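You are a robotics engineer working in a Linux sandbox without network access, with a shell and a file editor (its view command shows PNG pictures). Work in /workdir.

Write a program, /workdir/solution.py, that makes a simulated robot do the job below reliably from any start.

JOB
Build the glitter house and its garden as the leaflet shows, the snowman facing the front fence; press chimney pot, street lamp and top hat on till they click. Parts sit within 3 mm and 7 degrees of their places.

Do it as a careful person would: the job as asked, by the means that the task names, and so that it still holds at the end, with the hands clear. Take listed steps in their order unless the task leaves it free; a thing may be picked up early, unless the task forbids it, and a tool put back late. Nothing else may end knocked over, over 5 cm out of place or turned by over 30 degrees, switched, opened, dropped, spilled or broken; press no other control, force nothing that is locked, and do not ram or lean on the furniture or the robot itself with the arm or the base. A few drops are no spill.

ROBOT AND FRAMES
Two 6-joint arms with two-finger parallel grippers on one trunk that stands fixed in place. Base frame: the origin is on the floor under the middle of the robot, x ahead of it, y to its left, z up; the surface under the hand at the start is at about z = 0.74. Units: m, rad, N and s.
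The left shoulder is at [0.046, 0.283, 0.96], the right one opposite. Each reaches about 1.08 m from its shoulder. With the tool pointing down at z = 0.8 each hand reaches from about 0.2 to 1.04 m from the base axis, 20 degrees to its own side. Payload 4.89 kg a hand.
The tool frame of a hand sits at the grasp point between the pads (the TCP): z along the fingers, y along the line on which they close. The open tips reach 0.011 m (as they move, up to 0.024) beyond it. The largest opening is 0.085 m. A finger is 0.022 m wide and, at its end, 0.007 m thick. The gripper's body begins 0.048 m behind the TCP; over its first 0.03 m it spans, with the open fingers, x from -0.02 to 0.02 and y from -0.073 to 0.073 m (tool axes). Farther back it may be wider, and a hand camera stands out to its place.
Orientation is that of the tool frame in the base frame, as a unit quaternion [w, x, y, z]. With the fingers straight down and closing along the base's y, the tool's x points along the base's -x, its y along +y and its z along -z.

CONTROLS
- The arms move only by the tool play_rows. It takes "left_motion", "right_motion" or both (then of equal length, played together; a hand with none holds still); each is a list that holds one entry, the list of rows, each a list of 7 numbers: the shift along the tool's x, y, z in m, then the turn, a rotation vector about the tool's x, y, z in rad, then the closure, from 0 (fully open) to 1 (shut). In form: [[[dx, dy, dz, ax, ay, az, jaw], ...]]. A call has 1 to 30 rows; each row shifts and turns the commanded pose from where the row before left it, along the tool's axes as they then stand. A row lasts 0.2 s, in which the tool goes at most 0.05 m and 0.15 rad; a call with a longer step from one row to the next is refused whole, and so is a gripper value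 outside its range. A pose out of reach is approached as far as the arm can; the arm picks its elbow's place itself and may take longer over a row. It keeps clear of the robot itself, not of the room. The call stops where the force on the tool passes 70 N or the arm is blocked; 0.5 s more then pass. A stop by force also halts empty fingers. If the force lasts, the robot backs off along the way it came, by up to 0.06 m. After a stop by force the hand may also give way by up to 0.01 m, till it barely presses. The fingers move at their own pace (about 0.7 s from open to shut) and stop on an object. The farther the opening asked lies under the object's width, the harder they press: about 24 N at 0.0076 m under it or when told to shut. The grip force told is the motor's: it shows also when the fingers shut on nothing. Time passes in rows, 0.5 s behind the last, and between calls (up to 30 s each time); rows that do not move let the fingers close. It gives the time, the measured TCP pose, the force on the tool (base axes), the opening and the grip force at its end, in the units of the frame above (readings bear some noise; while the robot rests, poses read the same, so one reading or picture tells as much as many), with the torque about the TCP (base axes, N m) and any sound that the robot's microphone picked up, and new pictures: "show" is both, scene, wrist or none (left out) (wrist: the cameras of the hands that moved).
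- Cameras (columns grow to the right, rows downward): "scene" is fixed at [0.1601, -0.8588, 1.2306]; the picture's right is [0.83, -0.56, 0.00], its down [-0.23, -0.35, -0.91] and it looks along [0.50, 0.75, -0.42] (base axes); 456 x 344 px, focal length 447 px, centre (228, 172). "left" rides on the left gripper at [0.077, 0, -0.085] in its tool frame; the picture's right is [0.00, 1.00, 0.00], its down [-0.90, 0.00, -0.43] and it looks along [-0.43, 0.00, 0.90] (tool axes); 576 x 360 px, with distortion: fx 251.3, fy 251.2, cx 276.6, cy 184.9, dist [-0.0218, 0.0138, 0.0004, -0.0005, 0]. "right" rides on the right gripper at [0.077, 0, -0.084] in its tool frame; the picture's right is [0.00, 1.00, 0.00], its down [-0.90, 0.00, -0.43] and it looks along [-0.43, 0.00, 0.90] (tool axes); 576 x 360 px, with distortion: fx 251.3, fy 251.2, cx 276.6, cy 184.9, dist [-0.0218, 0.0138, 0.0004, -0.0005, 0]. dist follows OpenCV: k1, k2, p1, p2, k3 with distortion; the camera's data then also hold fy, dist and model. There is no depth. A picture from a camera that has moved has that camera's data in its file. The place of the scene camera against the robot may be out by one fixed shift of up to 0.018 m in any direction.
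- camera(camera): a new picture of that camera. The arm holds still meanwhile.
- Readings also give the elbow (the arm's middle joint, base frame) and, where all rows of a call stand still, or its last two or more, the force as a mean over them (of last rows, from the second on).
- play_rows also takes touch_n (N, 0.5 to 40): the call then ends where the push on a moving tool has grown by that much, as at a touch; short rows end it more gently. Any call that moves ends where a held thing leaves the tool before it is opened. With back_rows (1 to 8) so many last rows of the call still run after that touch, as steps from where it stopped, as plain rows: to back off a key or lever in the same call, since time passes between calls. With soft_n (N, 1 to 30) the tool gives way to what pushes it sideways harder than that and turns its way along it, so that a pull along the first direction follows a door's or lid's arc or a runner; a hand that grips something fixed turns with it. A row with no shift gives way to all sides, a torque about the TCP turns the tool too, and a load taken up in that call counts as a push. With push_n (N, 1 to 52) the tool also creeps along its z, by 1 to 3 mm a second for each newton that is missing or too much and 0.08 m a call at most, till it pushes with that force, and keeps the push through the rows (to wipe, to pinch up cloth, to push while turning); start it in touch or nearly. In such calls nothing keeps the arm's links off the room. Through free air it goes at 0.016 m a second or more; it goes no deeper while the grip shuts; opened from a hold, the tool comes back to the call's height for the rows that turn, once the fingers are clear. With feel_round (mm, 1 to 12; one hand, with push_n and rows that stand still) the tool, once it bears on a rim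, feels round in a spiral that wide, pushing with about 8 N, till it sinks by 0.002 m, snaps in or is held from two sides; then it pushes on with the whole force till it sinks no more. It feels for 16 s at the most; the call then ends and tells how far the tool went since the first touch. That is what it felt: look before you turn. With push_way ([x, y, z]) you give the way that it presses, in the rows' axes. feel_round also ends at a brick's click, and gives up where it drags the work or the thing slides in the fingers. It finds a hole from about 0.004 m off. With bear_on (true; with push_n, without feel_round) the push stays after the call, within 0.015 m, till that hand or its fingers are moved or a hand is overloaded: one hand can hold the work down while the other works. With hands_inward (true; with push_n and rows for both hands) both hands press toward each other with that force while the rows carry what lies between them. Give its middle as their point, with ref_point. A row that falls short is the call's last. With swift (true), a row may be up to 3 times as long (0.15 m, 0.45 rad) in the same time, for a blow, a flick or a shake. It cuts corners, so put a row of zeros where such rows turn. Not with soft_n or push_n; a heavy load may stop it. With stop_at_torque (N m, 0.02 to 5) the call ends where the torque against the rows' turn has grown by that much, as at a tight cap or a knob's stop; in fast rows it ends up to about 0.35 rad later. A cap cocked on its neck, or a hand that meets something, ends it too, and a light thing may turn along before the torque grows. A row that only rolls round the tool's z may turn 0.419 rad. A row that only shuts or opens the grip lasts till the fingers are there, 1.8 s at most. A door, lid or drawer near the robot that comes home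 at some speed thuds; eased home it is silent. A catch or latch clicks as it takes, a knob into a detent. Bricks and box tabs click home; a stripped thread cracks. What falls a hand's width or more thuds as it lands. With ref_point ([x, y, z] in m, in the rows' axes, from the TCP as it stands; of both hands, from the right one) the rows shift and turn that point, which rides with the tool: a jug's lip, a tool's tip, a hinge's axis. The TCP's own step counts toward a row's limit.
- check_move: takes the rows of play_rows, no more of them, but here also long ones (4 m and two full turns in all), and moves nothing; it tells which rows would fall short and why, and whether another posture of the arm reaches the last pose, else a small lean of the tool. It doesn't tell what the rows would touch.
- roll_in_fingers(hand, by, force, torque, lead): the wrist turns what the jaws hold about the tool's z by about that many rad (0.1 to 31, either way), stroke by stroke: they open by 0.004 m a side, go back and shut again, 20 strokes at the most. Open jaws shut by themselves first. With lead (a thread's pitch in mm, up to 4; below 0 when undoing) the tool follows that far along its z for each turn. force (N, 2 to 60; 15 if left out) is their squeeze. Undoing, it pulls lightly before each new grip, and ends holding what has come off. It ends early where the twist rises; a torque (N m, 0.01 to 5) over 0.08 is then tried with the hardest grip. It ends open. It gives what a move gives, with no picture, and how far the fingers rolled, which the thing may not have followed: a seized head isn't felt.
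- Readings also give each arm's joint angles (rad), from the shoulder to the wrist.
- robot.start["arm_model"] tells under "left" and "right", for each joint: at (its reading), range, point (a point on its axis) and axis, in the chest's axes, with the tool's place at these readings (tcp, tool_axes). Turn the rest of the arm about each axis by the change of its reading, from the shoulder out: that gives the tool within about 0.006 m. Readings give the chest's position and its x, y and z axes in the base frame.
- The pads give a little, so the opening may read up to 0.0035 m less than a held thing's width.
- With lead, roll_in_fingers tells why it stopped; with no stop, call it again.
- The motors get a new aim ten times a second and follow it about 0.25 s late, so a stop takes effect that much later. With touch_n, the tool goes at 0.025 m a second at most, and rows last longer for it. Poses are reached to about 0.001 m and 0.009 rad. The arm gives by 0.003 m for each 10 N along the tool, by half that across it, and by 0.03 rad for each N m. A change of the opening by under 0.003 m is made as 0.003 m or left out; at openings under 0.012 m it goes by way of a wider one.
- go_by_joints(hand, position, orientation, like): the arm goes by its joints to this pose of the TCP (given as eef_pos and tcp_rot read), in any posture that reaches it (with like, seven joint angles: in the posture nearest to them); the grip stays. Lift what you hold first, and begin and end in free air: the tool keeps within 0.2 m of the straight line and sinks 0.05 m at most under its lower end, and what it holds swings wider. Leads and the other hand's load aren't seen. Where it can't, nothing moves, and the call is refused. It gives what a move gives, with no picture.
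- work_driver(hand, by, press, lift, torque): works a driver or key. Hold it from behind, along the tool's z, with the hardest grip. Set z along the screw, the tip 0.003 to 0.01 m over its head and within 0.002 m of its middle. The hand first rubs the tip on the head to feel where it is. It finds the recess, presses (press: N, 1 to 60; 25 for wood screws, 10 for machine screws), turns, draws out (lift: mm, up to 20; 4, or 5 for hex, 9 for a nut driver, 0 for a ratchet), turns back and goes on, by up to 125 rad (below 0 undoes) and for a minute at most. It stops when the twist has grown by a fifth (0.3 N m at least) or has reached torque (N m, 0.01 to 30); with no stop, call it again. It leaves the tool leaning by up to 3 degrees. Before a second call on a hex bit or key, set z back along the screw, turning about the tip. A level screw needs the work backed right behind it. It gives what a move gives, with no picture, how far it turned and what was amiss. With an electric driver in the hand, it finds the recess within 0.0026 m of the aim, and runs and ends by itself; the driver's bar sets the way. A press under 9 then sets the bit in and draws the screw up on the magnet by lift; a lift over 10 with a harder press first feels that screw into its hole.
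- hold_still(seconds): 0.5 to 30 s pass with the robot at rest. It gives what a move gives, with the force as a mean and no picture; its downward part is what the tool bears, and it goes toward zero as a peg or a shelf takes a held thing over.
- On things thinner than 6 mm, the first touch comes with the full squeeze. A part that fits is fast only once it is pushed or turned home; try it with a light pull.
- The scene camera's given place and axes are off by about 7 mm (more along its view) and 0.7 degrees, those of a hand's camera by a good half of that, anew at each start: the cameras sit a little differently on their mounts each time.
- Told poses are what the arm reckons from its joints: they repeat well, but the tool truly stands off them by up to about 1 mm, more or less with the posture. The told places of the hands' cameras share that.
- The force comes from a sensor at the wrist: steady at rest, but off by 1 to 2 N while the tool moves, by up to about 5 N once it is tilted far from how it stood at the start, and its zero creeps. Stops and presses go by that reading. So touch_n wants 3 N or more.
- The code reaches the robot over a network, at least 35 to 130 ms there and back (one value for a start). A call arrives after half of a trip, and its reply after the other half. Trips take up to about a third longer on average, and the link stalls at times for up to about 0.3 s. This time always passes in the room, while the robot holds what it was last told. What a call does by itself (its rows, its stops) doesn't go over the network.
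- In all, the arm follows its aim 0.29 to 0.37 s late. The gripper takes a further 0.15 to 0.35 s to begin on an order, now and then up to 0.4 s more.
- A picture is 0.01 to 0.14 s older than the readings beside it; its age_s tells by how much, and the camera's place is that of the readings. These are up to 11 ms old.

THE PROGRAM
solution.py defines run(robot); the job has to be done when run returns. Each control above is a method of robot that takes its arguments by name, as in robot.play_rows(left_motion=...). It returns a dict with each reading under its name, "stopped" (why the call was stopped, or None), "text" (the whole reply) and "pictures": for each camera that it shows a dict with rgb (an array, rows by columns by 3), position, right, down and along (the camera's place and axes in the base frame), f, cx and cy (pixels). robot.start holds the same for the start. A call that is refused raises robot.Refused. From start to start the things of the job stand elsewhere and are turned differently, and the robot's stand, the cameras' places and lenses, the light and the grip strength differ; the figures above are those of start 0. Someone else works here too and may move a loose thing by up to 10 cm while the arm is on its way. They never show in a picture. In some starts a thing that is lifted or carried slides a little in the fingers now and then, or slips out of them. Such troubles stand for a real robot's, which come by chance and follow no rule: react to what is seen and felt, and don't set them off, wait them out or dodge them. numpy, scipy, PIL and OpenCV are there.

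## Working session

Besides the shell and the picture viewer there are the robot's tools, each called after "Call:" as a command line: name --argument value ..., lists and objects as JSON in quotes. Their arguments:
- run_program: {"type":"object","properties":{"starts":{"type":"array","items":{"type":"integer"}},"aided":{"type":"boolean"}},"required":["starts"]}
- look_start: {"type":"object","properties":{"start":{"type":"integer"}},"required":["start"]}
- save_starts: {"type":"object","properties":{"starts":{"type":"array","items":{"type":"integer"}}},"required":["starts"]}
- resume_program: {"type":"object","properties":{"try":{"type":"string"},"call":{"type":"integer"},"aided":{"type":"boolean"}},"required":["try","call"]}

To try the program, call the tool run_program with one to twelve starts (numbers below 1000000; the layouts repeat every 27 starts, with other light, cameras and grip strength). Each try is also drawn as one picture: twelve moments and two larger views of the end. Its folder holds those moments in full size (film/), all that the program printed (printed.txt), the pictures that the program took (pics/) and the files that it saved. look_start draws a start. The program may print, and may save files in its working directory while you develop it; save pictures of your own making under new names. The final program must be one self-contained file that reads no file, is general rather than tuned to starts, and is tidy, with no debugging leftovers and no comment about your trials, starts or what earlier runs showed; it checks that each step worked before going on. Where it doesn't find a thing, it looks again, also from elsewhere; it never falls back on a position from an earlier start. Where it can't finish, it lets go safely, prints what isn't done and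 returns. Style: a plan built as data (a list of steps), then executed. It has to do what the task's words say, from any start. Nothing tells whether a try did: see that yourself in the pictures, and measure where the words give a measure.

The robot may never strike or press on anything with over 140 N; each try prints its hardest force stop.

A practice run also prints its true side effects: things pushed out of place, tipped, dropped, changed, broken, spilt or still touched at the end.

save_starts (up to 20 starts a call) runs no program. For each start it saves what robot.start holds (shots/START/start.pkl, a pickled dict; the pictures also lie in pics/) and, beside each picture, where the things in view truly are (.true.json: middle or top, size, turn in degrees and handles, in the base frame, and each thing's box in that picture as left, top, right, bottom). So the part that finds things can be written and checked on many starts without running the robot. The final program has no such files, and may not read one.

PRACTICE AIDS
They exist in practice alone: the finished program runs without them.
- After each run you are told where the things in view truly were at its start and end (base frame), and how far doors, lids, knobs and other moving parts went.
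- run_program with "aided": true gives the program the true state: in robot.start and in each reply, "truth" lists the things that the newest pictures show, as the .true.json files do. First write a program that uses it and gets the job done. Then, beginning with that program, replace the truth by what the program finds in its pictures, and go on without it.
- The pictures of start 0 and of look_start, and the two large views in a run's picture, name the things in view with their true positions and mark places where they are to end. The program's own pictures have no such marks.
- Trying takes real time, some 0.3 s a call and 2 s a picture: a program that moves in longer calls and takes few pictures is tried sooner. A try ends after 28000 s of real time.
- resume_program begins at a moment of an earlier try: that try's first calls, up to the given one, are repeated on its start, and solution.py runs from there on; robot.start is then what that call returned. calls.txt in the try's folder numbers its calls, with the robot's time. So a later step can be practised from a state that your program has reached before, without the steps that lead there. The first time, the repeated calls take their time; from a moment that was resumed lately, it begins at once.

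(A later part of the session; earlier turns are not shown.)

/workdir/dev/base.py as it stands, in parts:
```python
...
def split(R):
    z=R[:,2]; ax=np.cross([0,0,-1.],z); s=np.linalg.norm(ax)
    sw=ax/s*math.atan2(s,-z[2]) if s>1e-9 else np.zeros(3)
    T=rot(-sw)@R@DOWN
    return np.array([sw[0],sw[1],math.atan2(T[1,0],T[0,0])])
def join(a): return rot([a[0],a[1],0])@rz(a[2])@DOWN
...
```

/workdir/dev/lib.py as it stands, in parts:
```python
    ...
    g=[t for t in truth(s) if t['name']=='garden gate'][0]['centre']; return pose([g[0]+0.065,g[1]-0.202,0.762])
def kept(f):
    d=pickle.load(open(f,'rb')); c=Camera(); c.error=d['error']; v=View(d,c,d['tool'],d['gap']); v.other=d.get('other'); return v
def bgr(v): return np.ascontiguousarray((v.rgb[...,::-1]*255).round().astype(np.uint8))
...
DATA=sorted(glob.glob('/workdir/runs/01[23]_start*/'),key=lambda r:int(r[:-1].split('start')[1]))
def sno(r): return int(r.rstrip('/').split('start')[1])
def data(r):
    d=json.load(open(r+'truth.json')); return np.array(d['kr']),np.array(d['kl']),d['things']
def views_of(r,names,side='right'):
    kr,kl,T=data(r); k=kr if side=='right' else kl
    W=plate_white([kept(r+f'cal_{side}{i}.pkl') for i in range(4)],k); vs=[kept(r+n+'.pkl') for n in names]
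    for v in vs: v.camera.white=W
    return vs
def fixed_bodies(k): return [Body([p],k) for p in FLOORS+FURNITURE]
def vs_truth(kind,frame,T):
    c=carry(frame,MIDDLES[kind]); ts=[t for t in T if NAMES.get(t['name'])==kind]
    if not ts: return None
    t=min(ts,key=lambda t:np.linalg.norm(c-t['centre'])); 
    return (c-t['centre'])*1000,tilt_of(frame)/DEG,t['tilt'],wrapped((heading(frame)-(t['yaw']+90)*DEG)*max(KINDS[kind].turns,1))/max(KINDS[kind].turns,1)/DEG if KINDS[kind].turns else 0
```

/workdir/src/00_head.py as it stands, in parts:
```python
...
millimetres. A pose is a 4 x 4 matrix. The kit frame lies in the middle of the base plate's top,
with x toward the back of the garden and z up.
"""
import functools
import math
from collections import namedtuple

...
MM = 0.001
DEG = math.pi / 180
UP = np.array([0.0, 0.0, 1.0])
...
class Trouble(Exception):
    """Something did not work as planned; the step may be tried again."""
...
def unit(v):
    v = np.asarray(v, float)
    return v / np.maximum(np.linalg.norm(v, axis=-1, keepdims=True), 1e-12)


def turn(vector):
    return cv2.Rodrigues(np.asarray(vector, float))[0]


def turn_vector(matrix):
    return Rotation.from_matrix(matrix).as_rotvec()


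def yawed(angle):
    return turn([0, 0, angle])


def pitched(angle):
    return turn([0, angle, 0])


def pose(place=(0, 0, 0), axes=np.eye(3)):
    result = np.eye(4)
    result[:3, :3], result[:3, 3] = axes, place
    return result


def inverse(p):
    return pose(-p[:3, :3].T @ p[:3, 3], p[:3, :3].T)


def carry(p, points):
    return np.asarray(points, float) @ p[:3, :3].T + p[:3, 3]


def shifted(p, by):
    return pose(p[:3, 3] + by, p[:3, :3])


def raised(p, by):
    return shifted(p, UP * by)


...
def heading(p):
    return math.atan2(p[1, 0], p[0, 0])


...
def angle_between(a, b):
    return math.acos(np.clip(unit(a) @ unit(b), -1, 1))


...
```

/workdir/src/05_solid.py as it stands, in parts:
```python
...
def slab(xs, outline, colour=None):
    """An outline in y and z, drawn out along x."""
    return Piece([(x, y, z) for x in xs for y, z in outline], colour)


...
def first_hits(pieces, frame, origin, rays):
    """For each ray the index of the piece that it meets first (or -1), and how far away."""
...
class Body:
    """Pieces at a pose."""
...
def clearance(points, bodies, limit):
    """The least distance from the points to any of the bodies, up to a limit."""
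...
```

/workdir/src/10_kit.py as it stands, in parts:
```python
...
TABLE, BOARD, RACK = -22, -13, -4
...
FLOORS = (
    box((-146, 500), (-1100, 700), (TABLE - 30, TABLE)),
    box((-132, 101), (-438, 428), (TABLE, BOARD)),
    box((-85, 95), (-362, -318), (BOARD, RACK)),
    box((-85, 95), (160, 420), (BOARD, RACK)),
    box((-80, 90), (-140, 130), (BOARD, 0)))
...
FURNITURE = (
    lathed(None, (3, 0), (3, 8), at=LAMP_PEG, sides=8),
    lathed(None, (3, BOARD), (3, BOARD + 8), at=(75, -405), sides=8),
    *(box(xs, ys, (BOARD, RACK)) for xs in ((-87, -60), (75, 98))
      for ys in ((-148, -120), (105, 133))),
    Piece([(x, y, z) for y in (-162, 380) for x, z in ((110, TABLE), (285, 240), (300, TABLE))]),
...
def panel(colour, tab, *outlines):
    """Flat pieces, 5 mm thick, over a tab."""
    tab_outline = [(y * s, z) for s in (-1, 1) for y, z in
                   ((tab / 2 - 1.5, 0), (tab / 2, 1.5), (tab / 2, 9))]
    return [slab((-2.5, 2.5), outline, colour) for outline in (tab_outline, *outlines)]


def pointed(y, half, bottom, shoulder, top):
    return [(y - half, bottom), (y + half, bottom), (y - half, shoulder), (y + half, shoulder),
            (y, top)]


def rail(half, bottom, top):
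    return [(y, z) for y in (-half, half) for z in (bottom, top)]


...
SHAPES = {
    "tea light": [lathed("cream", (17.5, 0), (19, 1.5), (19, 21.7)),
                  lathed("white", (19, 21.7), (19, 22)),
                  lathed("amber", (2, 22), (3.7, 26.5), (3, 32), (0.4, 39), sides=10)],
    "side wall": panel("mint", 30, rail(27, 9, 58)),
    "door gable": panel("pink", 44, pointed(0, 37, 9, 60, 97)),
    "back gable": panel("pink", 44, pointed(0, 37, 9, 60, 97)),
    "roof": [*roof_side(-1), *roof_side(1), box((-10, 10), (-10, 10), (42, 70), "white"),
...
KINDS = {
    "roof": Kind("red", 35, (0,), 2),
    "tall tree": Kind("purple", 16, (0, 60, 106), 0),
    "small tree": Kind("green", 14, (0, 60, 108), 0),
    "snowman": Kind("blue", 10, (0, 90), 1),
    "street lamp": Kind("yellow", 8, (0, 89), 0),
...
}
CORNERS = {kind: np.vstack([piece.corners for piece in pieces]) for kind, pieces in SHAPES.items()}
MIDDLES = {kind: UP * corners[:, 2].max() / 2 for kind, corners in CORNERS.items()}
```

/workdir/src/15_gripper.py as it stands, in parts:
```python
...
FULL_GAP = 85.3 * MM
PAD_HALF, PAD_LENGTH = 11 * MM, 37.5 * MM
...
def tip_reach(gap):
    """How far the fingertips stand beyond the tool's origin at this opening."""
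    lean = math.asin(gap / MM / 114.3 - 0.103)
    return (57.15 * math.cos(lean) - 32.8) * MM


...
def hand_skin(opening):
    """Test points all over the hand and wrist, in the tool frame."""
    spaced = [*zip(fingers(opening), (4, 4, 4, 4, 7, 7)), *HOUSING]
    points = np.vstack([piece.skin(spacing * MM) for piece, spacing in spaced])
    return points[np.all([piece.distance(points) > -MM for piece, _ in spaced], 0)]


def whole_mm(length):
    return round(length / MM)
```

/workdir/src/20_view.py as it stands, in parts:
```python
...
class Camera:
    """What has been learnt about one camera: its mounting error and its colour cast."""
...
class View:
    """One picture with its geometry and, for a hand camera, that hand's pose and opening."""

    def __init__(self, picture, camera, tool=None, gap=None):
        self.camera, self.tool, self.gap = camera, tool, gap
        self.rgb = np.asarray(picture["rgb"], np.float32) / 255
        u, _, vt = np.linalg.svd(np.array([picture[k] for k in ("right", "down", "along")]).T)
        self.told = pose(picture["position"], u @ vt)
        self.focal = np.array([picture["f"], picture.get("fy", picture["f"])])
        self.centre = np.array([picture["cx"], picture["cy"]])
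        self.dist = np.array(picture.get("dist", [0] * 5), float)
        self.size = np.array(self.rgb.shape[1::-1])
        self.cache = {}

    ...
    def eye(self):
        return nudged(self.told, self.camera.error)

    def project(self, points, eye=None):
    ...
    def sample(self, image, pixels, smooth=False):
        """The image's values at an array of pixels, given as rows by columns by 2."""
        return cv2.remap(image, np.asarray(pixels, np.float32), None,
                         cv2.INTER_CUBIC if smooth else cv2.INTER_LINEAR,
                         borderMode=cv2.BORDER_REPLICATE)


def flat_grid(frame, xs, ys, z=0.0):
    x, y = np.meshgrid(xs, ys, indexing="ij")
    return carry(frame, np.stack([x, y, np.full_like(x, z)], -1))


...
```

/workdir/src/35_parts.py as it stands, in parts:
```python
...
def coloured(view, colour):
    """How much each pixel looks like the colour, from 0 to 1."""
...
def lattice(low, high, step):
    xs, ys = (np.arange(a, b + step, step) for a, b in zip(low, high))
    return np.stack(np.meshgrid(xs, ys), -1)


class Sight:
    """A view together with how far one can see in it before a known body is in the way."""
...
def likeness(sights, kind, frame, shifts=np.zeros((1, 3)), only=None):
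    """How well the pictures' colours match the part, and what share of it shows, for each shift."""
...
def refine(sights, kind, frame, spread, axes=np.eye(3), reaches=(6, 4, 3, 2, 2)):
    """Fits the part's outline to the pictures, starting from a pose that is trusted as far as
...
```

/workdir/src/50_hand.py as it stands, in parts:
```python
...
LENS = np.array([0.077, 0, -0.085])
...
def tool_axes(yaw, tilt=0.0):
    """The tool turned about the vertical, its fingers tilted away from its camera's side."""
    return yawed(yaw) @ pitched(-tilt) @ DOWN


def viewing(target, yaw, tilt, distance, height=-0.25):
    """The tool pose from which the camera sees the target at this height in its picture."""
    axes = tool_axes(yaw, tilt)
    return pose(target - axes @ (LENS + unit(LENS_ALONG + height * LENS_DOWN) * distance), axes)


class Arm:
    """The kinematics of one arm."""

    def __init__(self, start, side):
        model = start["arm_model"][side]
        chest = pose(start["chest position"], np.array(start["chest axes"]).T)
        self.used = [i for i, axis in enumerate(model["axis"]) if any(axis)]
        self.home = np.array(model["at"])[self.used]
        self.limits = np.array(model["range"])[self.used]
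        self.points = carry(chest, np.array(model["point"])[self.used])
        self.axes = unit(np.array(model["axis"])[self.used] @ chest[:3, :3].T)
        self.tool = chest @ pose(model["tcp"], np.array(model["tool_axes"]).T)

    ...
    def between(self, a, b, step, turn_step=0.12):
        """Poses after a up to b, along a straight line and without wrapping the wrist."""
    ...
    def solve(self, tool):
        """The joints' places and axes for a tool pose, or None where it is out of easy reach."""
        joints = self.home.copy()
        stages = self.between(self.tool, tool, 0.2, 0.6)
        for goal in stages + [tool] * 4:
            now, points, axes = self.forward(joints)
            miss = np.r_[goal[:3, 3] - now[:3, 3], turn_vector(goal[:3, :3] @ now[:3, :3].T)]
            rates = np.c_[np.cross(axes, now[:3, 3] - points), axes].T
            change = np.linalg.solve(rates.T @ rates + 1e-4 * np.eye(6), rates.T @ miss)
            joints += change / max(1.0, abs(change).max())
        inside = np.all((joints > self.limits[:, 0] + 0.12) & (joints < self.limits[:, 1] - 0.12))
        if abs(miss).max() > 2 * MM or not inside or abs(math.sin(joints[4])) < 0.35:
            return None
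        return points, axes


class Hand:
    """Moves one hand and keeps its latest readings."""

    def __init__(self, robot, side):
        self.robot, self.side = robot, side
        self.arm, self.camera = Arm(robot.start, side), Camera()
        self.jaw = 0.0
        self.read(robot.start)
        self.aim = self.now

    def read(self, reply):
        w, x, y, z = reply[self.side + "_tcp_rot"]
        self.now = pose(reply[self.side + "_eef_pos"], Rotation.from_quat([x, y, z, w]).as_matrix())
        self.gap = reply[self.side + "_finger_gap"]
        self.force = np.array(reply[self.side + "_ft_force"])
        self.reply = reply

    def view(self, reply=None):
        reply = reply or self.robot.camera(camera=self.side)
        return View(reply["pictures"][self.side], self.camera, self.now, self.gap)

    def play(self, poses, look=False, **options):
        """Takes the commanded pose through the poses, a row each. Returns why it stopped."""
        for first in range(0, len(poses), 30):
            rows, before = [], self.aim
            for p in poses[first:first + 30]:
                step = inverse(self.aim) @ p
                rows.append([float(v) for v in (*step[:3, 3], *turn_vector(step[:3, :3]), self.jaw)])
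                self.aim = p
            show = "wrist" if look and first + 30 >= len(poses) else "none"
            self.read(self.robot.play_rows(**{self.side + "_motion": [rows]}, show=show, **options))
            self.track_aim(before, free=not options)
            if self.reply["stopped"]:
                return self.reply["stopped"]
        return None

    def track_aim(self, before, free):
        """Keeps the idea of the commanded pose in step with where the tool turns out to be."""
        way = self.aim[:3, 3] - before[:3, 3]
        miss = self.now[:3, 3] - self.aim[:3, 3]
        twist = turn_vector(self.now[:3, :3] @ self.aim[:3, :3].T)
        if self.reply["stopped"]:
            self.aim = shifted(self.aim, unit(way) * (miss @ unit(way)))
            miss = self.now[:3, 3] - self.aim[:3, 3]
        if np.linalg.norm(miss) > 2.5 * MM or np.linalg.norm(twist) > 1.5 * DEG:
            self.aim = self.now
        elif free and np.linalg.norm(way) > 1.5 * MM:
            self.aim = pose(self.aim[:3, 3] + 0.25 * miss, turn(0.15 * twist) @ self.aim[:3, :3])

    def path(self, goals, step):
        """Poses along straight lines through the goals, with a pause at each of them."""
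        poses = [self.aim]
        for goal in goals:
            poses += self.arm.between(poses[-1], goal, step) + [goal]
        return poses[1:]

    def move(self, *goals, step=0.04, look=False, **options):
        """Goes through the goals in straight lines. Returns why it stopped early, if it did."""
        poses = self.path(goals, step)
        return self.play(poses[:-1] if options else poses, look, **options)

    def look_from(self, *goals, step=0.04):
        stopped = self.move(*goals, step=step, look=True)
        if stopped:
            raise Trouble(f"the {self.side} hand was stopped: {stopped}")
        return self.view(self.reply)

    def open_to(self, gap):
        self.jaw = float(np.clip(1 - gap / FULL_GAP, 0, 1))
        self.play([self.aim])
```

View /workdir/v/a.png

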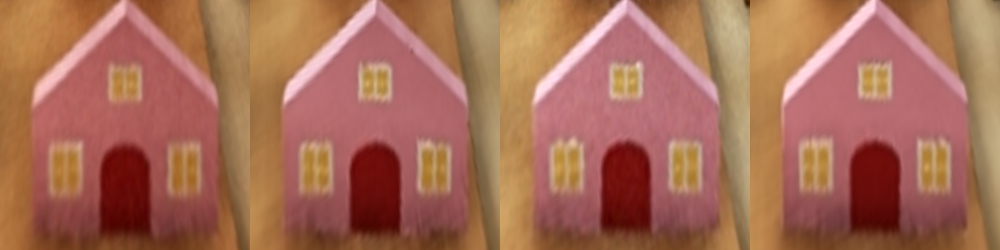

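```bash
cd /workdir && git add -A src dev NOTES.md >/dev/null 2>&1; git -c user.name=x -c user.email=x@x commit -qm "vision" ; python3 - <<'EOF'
import re
def sub(f,a,b,n=1):
    s=open(f).read(); assert a in s,(f,a); open(f,'w').write(s.replace(a,b) if n==0 else s.replace(a,b,n))
f='src/00_head.py'
sub(f,'''with x toward the back of the garden and z up.
''','''with x toward the back of the garden and z up. Once a hand has seen the plate, it works in that frame.
''')
sub(f,'import functools\n','import functools\nimport itertools\n')
f='src/10_kit.py'
sub(f,'''    "door gable": panel("pink", 44, pointed(0, 37, 9, 60, 97)),
''','''    "door gable": [*panel("pink", 44, pointed(0, 37, 9, 60, 97)),
                   slab((-2.6, 2.6), rail(10, 9, 35) + rail(7.5, 39, 40) + rail(3, 42, 43), "crimson")],
''')
s=open(f).read()
s=s[:s.index('CORNERS = ')]+'''
# Where the pads may grip: the width there, the ways (degrees) in which the jaws may stand, and
# the half breadth, bottom and top of the patch that they touch.
FACES, EDGES = (90, 270), (0, 180)
HOLDS = {
    "roof": [(20, (0, 90), 9, 53, 70)],
    "tall tree": [(37, (0,), 0, 10, 20)],
    "small tree": [(33, (0,), 0, 10, 20)],
    "snowman": [(26, range(0, 360, 20), 0, 2, 29)],
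    "street lamp": [(12, (0,), 0, 13, 46)],
    "tea light": [(38, (0,), 0, 2, 21)],
    "chimney pot": [(16, (0,), 0, 0, 16)],
    "top hat": [(16, (0,), 0, 2, 16)],
    "door gable": [(5, FACES, 18, 40, 78), (74, EDGES, 2, 12, 58)],
    "back gable": [(5, FACES, 18, 40, 78), (74, EDGES, 2, 12, 58)],
    "side wall": [(5, FACES, 26, 25, 58), (54, EDGES, 2, 12, 58)],
    "gate": [(5, FACES, 22, 12, 38), (46, EDGES, 2, 10, 36)],
    "fence": [(5, FACES, 27, 12, 35), (56, EDGES, 2, 10, 35)],
}

FIXTURES = [Body([piece], pose()) for piece in FLOORS + FURNITURE]
CORNERS = {kind: np.vstack([piece.corners for piece in pieces]) for kind, pieces in SHAPES.items()}
MIDDLES = {kind: UP * corners[:, 2].max() / 2 for kind, corners in CORNERS.items()}


@functools.lru_cache(None)
def part_skin(kind):
    return np.vstack([piece.skin(5 * MM) for piece in SHAPES[kind]])


def middle_of(kind, frame):
    return carry(frame, MIDDLES[kind])


def tilt_of(frame):
    return angle_between(frame[:3, 2], UP)


def lowest(kind, frame):
    return carry(frame, CORNERS[kind])[:, 2].min()


def equivalents(kind, frame):
    """The poses in which the part looks and fits the same as in this one."""
    count = KINDS[kind].turns or 24
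    if not KINDS[kind].turns and 20 * DEG < tilt_of(frame) < 160 * DEG:
        frame = frame @ pose(axes=yawed(math.atan2(frame[2, 1], frame[2, 0])))
    return np.array([frame @ pose(axes=yawed(2 * math.pi * i / count)) for i in range(count)])

'''
open(f,'w').write(s)
f='src/20_view.py'
sub(f,'''    def __init__(self, picture, camera, tool=None, gap=None):''','''    def __init__(self, picture, camera, base, tool, gap):''')
sub(f,'''self.told = pose(picture["position"], u @ vt)''','''self.told = base @ pose(picture["position"], u @ vt)''')
sub(f,'''"""One picture with its geometry and, for a hand camera, that hand's pose and opening."""''','''"""One picture with its geometry, and the pose and opening of the hand that took it."""''')
f='src/35_parts.py'
sub(f,'''    "clay":''','''    "crimson": ((-14, 10), (0.72, 1), (0.15, 0.8), 1),
    "clay":''')
EOF
cat > src/38_find.py <<'EOF'

# ---------------------------------------------------------------------------- finding the parts

Found = namedtuple("Found", "score frame")
NOTHING = Found(0.0, None)
FREE_FIT = np.r_[np.full(3, 6 * MM), np.full(3, 15 * DEG)]
LEVEL_FIT = np.array([4 * MM, 4 * MM, 0.05 * MM, 0.05 * DEG, 0.05 * DEG, 10 * DEG])
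HELD_FIT = np.array([1.5 * MM, 0.3 * MM, 3 * MM, 0.3 * DEG, 2 * DEG, 0.3 * DEG])
LEVELS = np.array([TABLE, BOARD, -9, RACK, 0]) * MM


def best_of(found):
    return max(found, key=lambda one: one.score, default=NOTHING)


def colour_spots(sights, kind, xs, ys, count):
    """Places in a stretch of the kit frame at which the pictures agree on the part's key colour."""
    key, radius = KINDS[kind].key, KINDS[kind].radius * MM
    cell = max(3 * MM, radius / 3)
    heights = np.arange(TABLE * MM + radius / 2, 0.055, 2 * cell)
    places = np.stack([flat_grid(pose(), np.arange(*xs, cell), np.arange(*ys, cell), z)
                       for z in heights])
    flat = places.reshape(-1, places.shape[2], 3)
    votes, seen = np.zeros((2, *flat.shape[:2]))
    for sight in sights:
        view = sight.view
        blur = 0.5 * radius * view.focal[0] / np.linalg.norm(flat.mean((0, 1)) - sight.eye[:3, 3])
        pixels = view.project(flat, sight.eye)
        free = sight.free(pixels, sight.distance(flat) + 4 * MM)
        patches = coloured(view, key) * cv2.erode(sight.unclaimed, np.ones((3, 3), np.uint8))
        near, wide = (cv2.GaussianBlur(patches, (0, 0), b) for b in (blur, 3 * blur))
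        free &= view.sample(sight.unclaimed, pixels) > 0.5
        votes += free * view.sample(np.sqrt(np.maximum(near - wide, 0)), pixels)
        seen += free
    votes = (votes / np.maximum(seen + 0.5, 2.5)).reshape(places.shape[:3])
    spots, least = [], max(0.08, 0.45 * votes.max())
    while len(spots) < count and votes.max() > least:
        spots.append(places[np.unravel_index(votes.argmax(), votes.shape)])
        votes[np.linalg.norm(places[..., :2] - spots[-1][:2], axis=-1) < 8 * MM + 1.5 * radius] = 0
    return spots


def resting_poses(kind, spot):
    """The ways in which the part may rest with its key colour over the spot."""
    key, _, tilts, turns = KINDS[kind]
    centre = UP * np.mean([p.corners[:, 2].mean() for p in SHAPES[kind] if p.colour == key])
    on_plate = FLOORS[-1].distance(np.array([[spot[0], spot[1], -MM]]))[0] < 0
    for tilt in tilts:
        ways = 18 if tilt % 180 else 18 // turns if turns else 1
        for yaw in np.arange(ways) * 20 * DEG:
            axes = yawed(yaw) @ pitched(tilt * DEG)
            frame = pose(spot - axes @ centre, axes)
            yield raised(frame, (0 if on_plate else BOARD * MM) - lowest(kind, frame))


def judged(sights, kind, frame, found_share):
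    score, share = likeness(sights, kind, frame)
    return Found(float(score[0] * min(1, share[0] / 0.4) * (0.4 + 0.6 * found_share)), frame)


def settled(sights, kind, frame):
    """Fits the part freely and then, where that explains the pictures as well, as resting level."""
    wide = (12, 9) if KINDS[kind].radius > 20 else ()
    frame, share = refine(sights, kind, frame, FREE_FIT, reaches=(*wide, 6, 4, 3, 2, 2))
    free = judged(sights, kind, frame, share)
    tilt = min(np.array(KINDS[kind].tilts) * DEG, key=lambda t: abs(t - tilt_of(frame)))
    lean = unit(np.cross(UP, frame[:3, 2])) * (tilt - tilt_of(frame))
    axes = turn(lean) @ frame[:3, :3]
    level = pose(middle_of(kind, frame) - axes @ MIDDLES[kind], axes)
    drop = min(LEVELS - lowest(kind, level), key=abs)
    if abs(drop) > 3 * MM or np.linalg.norm(lean) * MIDDLES[kind][2] > 2.5 * MM:
        return free
    level, level_share = refine(sights, kind, raised(level, drop), LEVEL_FIT, reaches=(3, 2, 2))
    return judged(sights, kind, level, level_share) if level_share > share - 0.08 else free


def faced(sights, snowman):
    """The snowman spun about its own axis till its nose lies where the pictures show it."""
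    spun = [snowman @ pose(axes=yawed(angle * DEG)) for angle in range(0, 360, 8)]
    nose = best_of(Found(likeness(sights, "snowman", frame, only="clay")[0][0], frame)
                   for frame in spun)
    return settled(sights, "snowman", nose.frame)


def recognise(sights, kind, spots):
    """The part's best explanations of the pictures near the spots, best first."""
    reach = (7 + 0.6 * KINDS[kind].radius) * MM
    steps = np.linspace(-reach, reach, 15)
    shifts = np.array([(x, y, z * MM) for x in steps for y in steps for z in (-9, 0, 9)])
    rough = {}
    for number, spot in enumerate(spots):
        for frame in resting_poses(kind, spot):
            score, share = likeness(sights, kind, frame, shifts)
            score *= np.minimum(1, share / 0.4)
            group = number, round(tilt_of(frame), 1), round(heading(frame) / 2)
            if score.max() > rough.get(group, NOTHING).score:
                rough[group] = Found(score.max(), shifted(frame, shifts[score.argmax()]))
    best = sorted(rough.values(), key=lambda found: -found.score)[:5]
    fitted = [settled(sights, kind, one.frame) for one in best if one.score > 0.6 * best[0].score]
    return sorted(fitted, key=lambda found: -found.score)


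def seen_in_hand(sight, kind, frame):
    """Where a held part is now, given where it was; it may have slid down between the pads."""
    closing = sight.view.tool[:3, 1]
    axes = np.stack([unit(np.cross(closing, UP)), closing, unit(UP - closing * closing[2])], 1)
    fits = [judged([sight], kind, *refine([sight], kind, raised(frame, -slide * MM), HELD_FIT, axes,
                                          reaches=(4, 3, 2, 2))) for slide in (0, 4, 8, 12)]
    best = best_of(fits)
    return best if best.score > 1.1 * fits[0].score else fits[0]

EOF
cat > src/40_relief.py <<'EOF'

# ---------------------------------------------------------------------------- room to move

MAP_CORNER, MAP_SIZE = np.array([-400, -800]), np.array([800, 1500])
MOST_ROOM = 12


def map_cells(points):
    return np.clip(np.rint(points[..., :2] / MM).astype(int) - MAP_CORNER, 0, MAP_SIZE - 1)


def painted(heights, bodies):
    """A map of heights, one cell to the millimetre, with the bodies added."""
    heights = heights.copy()
    for body, piece in ((body, piece) for body in bodies for piece in body.pieces):
        corners = carry(body.frame, piece.corners)
        (x0, y0), (x1, y1) = map_cells(corners.min(0)), map_cells(corners.max(0)) + 1
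        spots = (np.mgrid[x0:x1, y0:y1].reshape(2, -1).T + MAP_CORNER) * MM
        sky = corners.mean(0) + 1000 * UP
        depth = first_hits([piece], body.frame, sky, np.c_[spots, np.zeros(len(spots))] - sky)[1]
        window = heights[x0:x1, y0:y1]
        window[:] = np.maximum(window, (sky[2] * (1 - depth)).reshape(window.shape))
    return heights


@functools.lru_cache(None)
def bare_heights():
    return painted(np.full(MAP_SIZE, -0.5, np.float32), FIXTURES)


class Relief:
    """The bench as seen from above, and the same grown by one millimetre after another."""

    def __init__(self, parts):
        self.heights = painted(bare_heights(), parts)
        self.layers = np.empty((MOST_ROOM, *MAP_SIZE), np.float32)
        grown = self.heights + np.float32(MM)
        for i in range(MOST_ROOM):
            kernel = cv2.getStructuringElement(cv2.MORPH_CROSS if i % 2 else cv2.MORPH_RECT, (3, 3))
            grown = self.layers[i] = cv2.dilate(grown, kernel) + np.float32(0.25 * MM)

    def depth(self, points, layer=None):
        """How far the points lie under the relief."""
        x, y = np.moveaxis(map_cells(points), -1, 0)
        return (self.heights if layer is None else self.layers[layer])[x, y] - points[..., 2]

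    def room(self, points):
        """How many whole millimetres each set of points stays clear, on any vertical way."""
        room = np.full(points.shape[:-1], MOST_ROOM)
        near = self.depth(points, -1) > 0
        x, y = map_cells(points[near]).T
        room[near] = np.sum(self.layers[:, x, y] < points[near][:, 2], 0)
        return room.min(-1)

    def lift(self, tools, skin):
        """By how much the tool poses have to rise for the skin to pass over everything."""
        return max(0.0, self.depth(carry_all(tools, skin), -1).max() + 10 * MM)

    def free_spots(self, count):
        """Places on the board, at the side of the loose parts, that are far from anything."""
        bare = abs(self.heights - BOARD * MM) < MM
        bare[:, map_cells(np.zeros(3))[1]:] = False
        edge, tall = (cv2.distanceTransform(mask.astype(np.uint8), cv2.DIST_L2, 5)
                      for mask in (bare, self.heights < 3 * MM))
        openness = np.minimum(edge, 30) + np.minimum(tall, 80) * (edge > 18)
        for _ in range(count):
            x, y = np.unravel_index(openness.argmax(), openness.shape)
            if edge[x, y] > 18:
                yield np.array([*(MAP_CORNER + (x, y)), BOARD]) * MM
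            cv2.circle(openness, (int(y), int(x)), 45, 0, -1)

EOF
cat > src/60_plan.py <<'EOF'

# ---------------------------------------------------------------------------- planning the moves

Berth = namedtuple("Berth", "cost tool opening")
Move = namedtuple("Move", "cost width held take leave")
NO_BERTH = Berth(math.inf, None, None)
NO_MOVE = Move(math.inf, None, None, None, None)


@functools.lru_cache(None)
def grips(kind):
    """The ways to hold a part: their costs, widths (mm) and tool poses in the part's frame."""
    found = []
    for width, ways, half, bottom, top in HOLDS[kind]:
        patch = lattice((-half, bottom), (half, top), 1).reshape(-1, 2)
        step, most = (2, 130) if half < 5 else (5, 50)
        for pitch in range(-most, most + 1, 10):
            axes = tool_axes(0, pitch * DEG)
            across, along = (patch @ axes[::2, ::2]).T
            sideways = 1.5 * step * np.arange(-12, 13) + across.mean()
            for x, tip in itertools.product(sideways, np.arange(along.max() + 6, along.min(), -step)):
                touched = (abs(across - x) < PAD_HALF / MM - 2) & (along < tip - 1) & (along > tip - 30)
                if touched.sum() < 4:
                    continue
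                spread = math.sqrt(12 * (across[touched].var() + along[touched].var()))
                cost = ((6 / spread) ** 2 + ((across[touched].mean() - x) / 20) ** 2
                        + (patch[touched, 0].mean() / 35) ** 2 + (tip - along[touched].max() > 8) * 0.1)
                tool = pose(axes @ [x * MM, 0, tip * MM - tip_reach(width * MM)], axes)
                found += [(cost, width, pose(axes=yawed(way * DEG)) @ tool) for way in ways]
    return [np.array(column) for column in zip(*found)]


@functools.lru_cache(None)
def grips_cleanly(kind, index):
    """Whether the hand touches the part only where this grip means it to."""
    _, widths, tools = grips(kind)
    skin = carry(tools[index], hand_skin(int(widths[index]) + 4))
    return clearance(skin, [Body(SHAPES[kind], pose())], 2 * MM) > 1.2 * MM


def stance_costs(tools):
    """Prefers an upright hand whose jaws close level."""
    lean = np.arccos(np.clip(-tools[..., 2, 2], -1, 1)) / DEG
    cost = 0.4 * (lean / 60) ** 2 + 3 * tools[..., 2, 1] ** 2
    return np.where((lean < 68) & (abs(tools[..., 2, 1]) < 0.4), cost, math.inf)


def best_berth(hand, relief, tools, width, margins):
    """Of some tool poses, the one that leaves most room for jaws opened by one of the margins."""
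    costs = stance_costs(tools)
    tools, costs, options = tools[np.isfinite(costs)], costs[np.isfinite(costs)], []
    for opening in {min(width + 2 * margin, whole_mm(FULL_GAP)) for margin in margins}:
        skin = hand_skin(opening) + UP * (tip_reach(width * MM) - tip_reach(opening * MM))
        rooms = relief.room(carry_all(tools, skin))
        options += [Berth(cost + 4 / room ** 2 + 0.002 * (opening - width) + hand.strain(tool),
                          tool, opening * MM) for tool, cost, room in zip(tools, costs, rooms) if room]
    options.sort(key=lambda berth: berth.cost)
    return next((berth for berth in options if hand.reaches(berth.tool)), NO_BERTH)


class Stand:
    """A part at one place, with the room that each grip has there."""

    def __init__(self, hand, kind, frame, others, margins):
        self.hand, self.kind, self.margins = hand, kind, margins
        self.relief = Relief([*others, Body(SHAPES[kind], frame)])
        self.tools = equivalents(kind, frame)[None] @ grips(kind)[2][:, None]
        self.least_costs = stance_costs(self.tools).min(1) + 0.1
        self.berths = {}

    def berth(self, index):
        if index not in self.berths:
            self.berths[index] = best_berth(self.hand, self.relief, self.tools[index],
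                                            int(grips(self.kind)[1][index]), self.margins)
        return self.berths[index]


def best_move(source, target, limit, whim=0.0):
    """The cheapest grip under the limit that suits both stands; whim stirs the choice a little."""
    costs, widths, tools = grips(source.kind)
    costs = costs + whim * np.random.default_rng().random(len(costs))
    bounds = costs + source.least_costs + target.least_costs
    best = NO_MOVE._replace(cost=limit)
    for index in np.argsort(bounds):
        if bounds[index] >= best.cost:
            break
        if grips_cleanly(source.kind, index):
            cost = costs[index] + source.berth(index).cost
            if cost + target.least_costs[index] < best.cost > cost + target.berth(index).cost:
                best = Move(cost + target.berth(index).cost, widths[index] * MM, inverse(tools[index]),
                            source.berth(index), target.berth(index))
    return best if best.take else NO_MOVE


def viewpoints(hand, kind, frame, others):
    """Two tool poses that show much of the part from well apart."""
    relief, rest = Relief([*others, Body(SHAPES[kind], frame)]), Relief(others)
    middle, points = middle_of(kind, frame), carry(frame, part_skin(kind))
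    nearest = 0.125 + 1.6 * np.linalg.norm(points - middle, axis=1).max()
    options = []
    for yaw, tilt in itertools.product(range(-140, 141, 20), (5, 25, 38)):
        for distance in nearest + np.arange(0, 0.2, 0.025):
            tool = viewing(middle, yaw * DEG, tilt * DEG, distance)
            if not relief.lift([tool], hand_skin(whole_mm(hand.gap))):
                way = unit(carry(tool, LENS) - middle)
                lines = points[:, None] + np.outer(np.arange(0.012, 0.14, 0.004), way)
                seen = points[np.all(rest.depth(lines) < 0, 1) & (points[:, 2] > BOARD * MM)]
                area = len(np.unique(np.rint(np.cross(seen, way) / (6 * MM)), axis=0))
                options.append((area / distance * (1 - hand.strain(tool)), way, tool))
                break
    options = [option for option in options if hand.arm.solve(option[2])]
    pairs = itertools.combinations(options, 2)
    best = max(pairs, key=lambda p: p[0][0] * p[1][0] * min(angle_between(p[0][1], p[1][1]), 1) ** 2,
               default=())
    if not best:
        raise Trouble(f"the {hand.side} hand cannot get a view of the {kind}")
    return sorted((tool for _, _, tool in best), key=lambda tool: abs(tool - hand.aim).sum())

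EOF
python3 - <<'EOF'
import os
os.chdir('/workdir')
def sub(f,a,b,n=1):
    s=open(f).read(); assert a in s,(f,a); open(f,'w').write(s.replace(a,b) if n==0 else s.replace(a,b,n))
sub('src/00_head.py','''def shifted(p, by):''','''def carry_all(poses, points):
    poses = np.asarray(poses)
    return points @ poses[:, :3, :3].transpose(0, 2, 1) + poses[:, None, :3, 3]


def shifted(p, by):''')
s=open('src/50_hand.py').read()
s=s.replace('''    def __init__(self, start, side):
        model = start["arm_model"][side]
        chest = pose(start["chest position"], np.array(start["chest axes"]).T)
''','''    def __init__(self, start, side, base):
        model = start["arm_model"][side]
        chest = base @ pose(start["chest position"], np.array(start["chest axes"]).T)
''').replace('''        """The joints' places and axes for a tool pose, or None where it is out of easy reach."""''','''        """Whether the arm reaches the tool pose with ease."""''').replace('''        if abs(miss).max() > 2 * MM or not inside or abs(math.sin(joints[4])) < 0.35:
            return None
        return points, axes
''','''        return bool(inside and abs(miss).max() < 2 * MM and abs(math.sin(joints[4])) > 0.35)
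''')
s=s[:s.index('class Hand:')]+'''class Hand:
    """Moves one hand and keeps its latest readings."""

    def __init__(self, robot, side):
        self.robot, self.side, self.camera = robot, side, Camera()
        self.sign = 1 if side == "left" else -1
        self.base = pose()
        self.arm = Arm(robot.start, side, self.base)
        self.jaw, self.holding, self.clicked = 0.0, None, False
        self.reach = {}
        self.read(robot.start)
        self.aim = self.now

    def work_in(self, frame):
        """From now on all poses are given in this frame."""
        self.base, self.aim, self.now = (inverse(frame) @ p for p in (self.base, self.aim, self.now))
        self.arm, self.reach = Arm(self.robot.start, self.side, self.base), {}

    def read(self, reply):
        w, x, y, z = reply[self.side + "_tcp_rot"]
        axes = Rotation.from_quat([x, y, z, w]).as_matrix()
        self.now = self.base @ pose(reply[self.side + "_eef_pos"], axes)
        self.gap = reply[self.side + "_finger_gap"]
        self.force = np.array(reply[self.side + "_ft_force"])
        self.clicked |= any(sound in str(reply.get("heard")) for sound in ("snap", "click"))

    def view(self):
        picture = self.robot.camera(camera=self.side)["pictures"][self.side]
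        return View(picture, self.camera, self.base, self.now, self.gap)

    def motion(self, poses):
        """The rows that take the commanded pose through the poses."""
        steps = [inverse(a) @ b for a, b in zip([self.aim, *poses], poses)]
        rows = [[float(v) for v in (*s[:3, 3], *turn_vector(s[:3, :3]), self.jaw)] for s in steps]
        return {self.side + "_motion": [rows]}

    def strain(self, tool):
        """A small cost for a wrist that is rolled far round."""
        return 0.04 * (1 + unit(tool[:2, 1]) @ [0, -1])

    def reaches(self, tool):
        key = (*np.rint(tool[:3, 3] / 0.04), *np.rint(tool[:3, :3] * 30).ravel())
        if key not in self.reach:
            self.reach[key] = self.arm.solve(tool)
        return self.reach[key]

    def play(self, poses, **options):
        """Takes the commanded pose through the poses, a row each. Returns why it stopped."""
        for first in range(0, len(poses), 30):
            batch = poses[first:first + 30]
            reply = self.robot.play_rows(**self.motion(batch), **options)
            self.read(reply)
            self.track_aim(batch, reply["stopped"], options)
            if self.holding and (reply["stopped"] or self.gap < self.holding - 4 * MM):
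                self.check_hold()
            if reply["stopped"]:
                return reply["stopped"]
        return None

    def check_hold(self):
        self.read(self.robot.play_rows(**self.motion([self.aim] * 2)))
        if self.gap < max(self.holding - 6 * MM, 2 * MM):
            self.holding = None
            raise Trouble(f"the part left the {self.side} hand")

    def track_aim(self, batch, stopped, options):
        """Keeps the idea of the commanded pose in step with where the tool turns out to be."""
        way = -UP if "push_n" in options else unit(batch[-1][:3, 3] - self.aim[:3, 3])
        self.aim = batch[-1]
        if stopped or "push_n" in options:
            self.aim = shifted(self.aim, way * ((self.now - self.aim)[:3, 3] @ way))
        miss = (self.now - self.aim)[:3, 3]
        twist = turn_vector(self.now[:3, :3] @ self.aim[:3, :3].T)
        reset = "measured" in (stopped or "")
        if reset or np.linalg.norm(miss) > 2.5 * MM or np.linalg.norm(twist) > 1.5 * DEG:
            self.aim = self.now
        elif way.any() and not options:
            self.aim = pose(self.aim[:3, 3] + 0.25 * miss, turn(0.15 * twist) @ self.aim[:3, :3])

    def move(self, goal, step=0.04):
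        """Goes to the goal in a straight line through free air."""
        for _ in range(3):
            stopped = self.play(self.arm.between(self.aim, goal, step))
            if stopped:
                raise Trouble(f"the {self.side} hand was stopped: {stopped}")
            if abs(self.now - goal)[:3, 3].max() < 2 * MM and abs(self.now - goal).max() < 0.03:
                return
        raise Trouble(f"the {self.side} hand cannot reach its goal")

    def feel_to(self, goal, step=2 * MM):
        """Goes toward the goal till it touches something."""
        return self.play(self.arm.between(self.aim, goal, step), touch_n=4)

    def push(self, force, **options):
        """Presses straight down for a moment."""
        way = [float(v) for v in -UP @ self.aim[:3, :3]]
        self.play([self.aim] * 5, push_n=force, push_way=way, **options)

    def open_to(self, gap):
        self.holding = None
        self.jaw = float(np.clip(1 - gap / FULL_GAP, 0, 1))
        self.play([self.aim])

    def travel(self, goal, relief, load=np.zeros((0, 3)), opening=None):
        """Goes to the goal: straight up as far as needed, across, and straight down."""
        gaps = {whole_mm(self.gap), whole_mm(self.gap if opening is None else opening)}
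        skin = np.vstack([load, *map(hand_skin, gaps)])
        ends = [raised(p, relief.lift([p], skin)) for p in (self.aim, goal)]
        extra = relief.lift(self.arm.between(*ends, 0.012), skin)
        first, last = (raised(p, extra) for p in ends)
        if first[2, 3] > self.aim[2, 3] + 2 * MM:
            self.move(first, step=0.012)
        if opening is not None:
            self.open_to(opening)
        if last[2, 3] > goal[2, 3] + 2 * MM:
            self.move(last)
            self.move(goal, step=0.012)
        else:
            self.move(goal)

'''
open('src/50_hand.py','w').write(s)
s=open('dev/lib.py').read()
s=s.replace("def kept(f):\n    d=pickle.load(open(f,'rb')); c=Camera(); c.error=d['error']; v=View(d,c,d['tool'],d['gap']); v.other=d.get('other'); return v",
"def kept(f,base=np.eye(4)):\n    d=pickle.load(open(f,'rb')); c=Camera(); c.error=d['error']; c.white=d.get('white'); v=View(d,c,base,base@d['tool'],d['gap']); v.other=d.get('other'); return v")
s=s.replace("vs=[kept(r+n+'.pkl') for n in names]","vs=[kept(r+n+'.pkl',inverse(k)) for n in names]")
s=s.replace("def fixed_bodies(k): return [Body([p],k) for p in FLOORS+FURNITURE]\n","")
open('dev/lib.py','w').write(s)
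EOF
cat > dev/s1.py <<'EOF'
from lib import *
from multiprocessing import Pool
cv2.setNumThreads(1)
ORDER=['roof','tall tree','small tree','small tree','snowman','street lamp','tea light','chimney pot','top hat']
PAN=['door gable','back gable','side wall','side wall','gate','fence','fence','fence','fence']
def one(r):
    kr,kl,T=data(r); out=[]; t0=time.time(); res=[]; B=list(FIXTURES)
    for order,vs,k,xs,ys in ((ORDER,views_of(r,[f'survey{i}' for i in range(4)]),kr,(-0.155,0.16),(-0.56,-0.04)),(PAN,views_of(r,['rack0','rack1'],'left'),kl,(-0.1,0.11),(0.15,0.43))):
      if order is ORDER and 'p' in sys.argv: continue
      for kind in order:
        S=[Sight(v,B) for v in vs]
        f=best_of(recognise(S,kind,colour_spots(S,kind,xs,ys,4)))
        if f.frame is None: out.append(kind[:9]+' NONE'); continue
        if kind=='snowman': f=faced(S,f.frame)
        B.append(Body(SHAPES[kind],f.frame)); e=vs_truth(kind,k@f.frame,T); res.append((kind,f.frame))
        bad=e is not None and (np.linalg.norm(e[0])>4 or abs(e[1]-e[2])>10 or (abs(e[3])>15 and order is ORDER))
        out.append('%s %.2f'%(kind.split()[-1][:4],f.score)+(' BAD%s'%(str((e[0].round(),round(e[1]),e[2],round(e[3])))) if bad else ' t%d'%(tilt_of(f.frame)/DEG) if e is None else ''))
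    if 'p' not in sys.argv: pickle.dump(res,open(r+'found.pkl','wb'))
    return '%d %.0fs '%(sno(r),time.time()-t0)+'|'.join(out)
if __name__=='__main__':
    nums=[a for a in sys.argv[1:] if a.isdigit()]
    sel=[r for r in DATA if not nums or str(sno(r)) in nums]
    with Pool(2) as p:
        for o in p.imap(one,sel): print(o,flush=True)
EOF
cd dev && export OMP_NUM_THREADS=1 OPENBLAS_NUM_THREADS=1 && python3 s1.py
```

```text
0 30s roof 0.67|tree 0.67|tree 0.75|tree 0.74|snow 0.43|lamp 0.63 t82|ligh 0.55|pot 0.34 BAD(array([-1., -1.,  0.]), 180, 0, 0)|hat 0.54 t0|gabl 0.69|gabl 0.58|wall 0.59|wall 0.57|gate 0.70|fenc 0.45 BAD(array([13., 10.,  9.]), 0, 0, 1)|fenc 0.46 BAD(array([  43., -112.,   -4.]), 90, 0, -31)|fenc 0.40 BAD(array([ 48., -56.,  -7.]), 90, 0, -6)|fenc 0.39 BAD(array([11., -7.,  9.]), 0, 0, 13)
1 28s roof 0.67|tree 0.76|tree 0.71|tree 0.65|snow 0.47|lamp 0.65 t82|ligh 0.54|pot 0.48 BAD(array([ 0., -0.,  1.]), 177, 0, 0)|hat 0.53 t0|gabl 0.71|gabl 0.64|wall 0.59|wall 0.57 BAD(array([ 2., -2., -4.]), 2, 0, 0)|gate 0.79|fenc 0.43 BAD(array([ 23.,  51., -16.]), 90, 0, -3)|fenc 0.43 BAD(array([13., -4., 10.]), 0, 0, 2)|fenc 0.33 BAD(array([  42., -115.,   -6.]), 90, 0, -16)|fenc 0.42 BAD(array([ 48., -57.,  -6.]), 90, 0, -6)
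2 26s roof 0.59|tree 0.66|tree 0.71|tree 0.68|snow 0.31|lamp 0.59 t88|ligh 0.41|pot 0.43 BAD(array([0., 1., 0.]), 180, 0, 0)|hat 0.60 t101|gabl 0.60|gabl 0.59 BAD(array([-5.,  0., -0.]), 0, 0, 5)|wall 0.62|wall 0.59|gate 0.66 BAD(array([-2.,  1.,  4.]), 0, 0, 0)|fenc 0.69|fenc 0.46 BAD(array([21.,  7., -7.]), 90, 0, 69)|fenc 0.51 BAD(array([-2.,  1.,  4.]), 0, 0, 0)|fenc 0.40 BAD(array([15., 59., -7.]), 90, 0, 32)
3 28s roof 0.69|tree 0.81|tree 0.74|tree 0.71|snow 0.47|lamp 0.64 t100|ligh 0.55|pot 0.56|hat 0.56 t0|gabl 0.60|gabl 0.63|wall 0.64|wall 0.60|gate 0.80|fenc 0.46 BAD(array([25., 16., -6.]), 98, 0, -6)|fenc 0.38 BAD(array([12., 37.,  9.]), 0, 0, 1)|fenc 0.36 BAD(array([  44., -111.,   -8.]), 90, 0, -30)|fenc 0.38 BAD(array([ 47., -54.,  -7.]), 90, 0, -6)
4 24s roof 0.76|tree 0.76|tree 0.75|tree 0.75|snow 0.48|lamp 0.63 t88|ligh 0.58|pot 0.42 BAD(array([ 0., -0.,  1.]), 180, 0, 0)|hat 0.36 t105|gabl 0.72|gabl 0.64|wall 0.61|wall 0.56|gate 0.82|fenc 0.43 BAD(array([ 39.,  23., -24.]), 90, 0, 80)|fenc 0.62|fenc 0.37 BAD(array([25., -7., -8.]), 90, 0, -68)|fenc 0.34 BAD(array([  42., -111.,   -7.]), 92, 0, 73)
8 24s roof 0.74|tree 0.71|tree 0.77|tree 0.67|snow 0.44|lamp 0.60 t83|ligh 0.50|pot 0.44 BAD(array([ 0., -0.,  0.]), 180, 0, 0)|hat 0.42 t0|gabl 0.73|gabl 0.61|wall 0.58|wall 0.55|gate 0.75|fenc 0.45 BAD(array([25., 13., -6.]), 98, 0, -5)|fenc 0.63|fenc 0.32 BAD(array([  48., -113.,   -7.]), 90, 0, -7)|fenc 0.37 BAD(array([ 13., -13.,   9.]), 0, 0, 7)
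9 24s roof 0.65|tree 0.76|tree 0.75|tree 0.74|snow 0.40|lamp 0.54 t85|ligh 0.48|pot 0.49 BAD(array([ 2., -1.,  1.]), 180, 0, 0)|hat 0.71 t102|gabl 0.59|gabl 0.63|wall 0.57|wall 0.56|gate 0.75|fenc 0.44 BAD(array([12., 11.,  9.]), 0, 0, 1)|fenc 0.62|fenc 0.42 BAD(array([ 15., -15.,   8.]), 12, 0, 3)|fenc 0.33 BAD(array([-31.,  58.,  -7.]), 90, 0, 25)
11 22s roof 0.69|tree 0.75|tree 0.77|tree 0.74|snow 0.48|lamp 0.61 t88|ligh 0.60|pot 0.58|hat 0.52 t0|gabl 0.60|gabl 0.63|wall 0.59|wall 0.58|gate 0.79|fenc 0.44 BAD(array([23., 10., -7.]), 90, 0, 71)|fenc 0.32 BAD(array([-23.,  63.,  -7.]), 90, 0, 71)|fenc 0.46 BAD(array([ 18.,  60., -14.]), 90, 0, 3)|fenc 0.62
12 24s roof 0.68|tree 0.74|tree 0.70|tree 0.68|snow 0.48|lamp 0.61 t88|ligh 0.57|pot 0.45 BAD(array([-1., -0., -0.]), 180, 0, 0)|hat 0.48 t0|gabl 0.72|gabl 0.63|wall 0.60|wall 0.59|gate 0.80|fenc 0.44 BAD(array([25., 15., -7.]), 99, 0, -6)|fenc 0.65|fenc 0.35 BAD(array([  41., -108.,   -7.]), 90, 0, -17)|fenc 0.39 BAD(array([ 13., -13.,   9.]), 0, 0, 6)
16 27s roof 0.81|tree 0.75|tree 0.78|tree 0.77|snow 0.47|lamp 0.70 t89|ligh 0.54|pot 0.42 BAD(array([2., 0., 1.]), 180, 0, 0)|hat 0.52 t0|gabl 0.69|gabl 0.61|wall 0.57|wall 0.55|gate 0.74|fenc 0.68|fenc 0.42 BAD(array([21., 10.,  0.]), 0, 0, -1)|fenc 0.40 BAD(array([13., 32.,  9.]), 0, 0, -1)|fenc 0.33 BAD(array([32., 63., -8.]), 90, 0, 71)
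20 23s roof 0.67|tree 0.72|tree 0.74|tree 0.68|snow 0.50|lamp 0.57 t98|ligh 0.48|pot 0.58 BAD(array([-0., -1.,  0.]), 180, 0, 0)|hat 0.36 t179|gabl 0.72|gabl 0.65|wall 0.60|wall 0.57|gate 0.80|fenc 0.46 BAD(array([19.,  4.,  1.]), 11, 0, 3)|fenc 0.40 BAD(array([10., 54., -7.]), 90, 0, 4)|fenc 0.32 BAD(array([  47., -113.,   -7.]), 90, 0, -3)|fenc 0.42 BAD(array([-32.,  39.,  -0.]), 4, 0, 89)
22 25s roof 0.66|tree 0.69|tree 0.72|tree 0.64|snow 0.38 BAD(array([-0., -1.,  1.]), 0, 0, -31)|lamp 0.55 t89|ligh 0.50|pot 0.47 BAD(array([ 0., -1.,  1.]), 180, 0, 0)|hat 0.40 t105|gabl 0.73|gabl 0.62|wall 0.59|wall 0.59|gate 0.74 BAD(array([-0., -1.,  4.]), 1, 0, 0)|fenc 0.43 BAD(array([13., -0.,  9.]), 0, 0, 1)|fenc 0.38 BAD(array([ 21.,  53., -15.]), 90, 0, -4)|fenc 0.29 BAD(array([ 12.,  63., -17.]), 90, 0, 70)|fenc 0.29 BAD(array([ 30.,  54., -17.]), 90, 0, 10)bash: git: command not found
```

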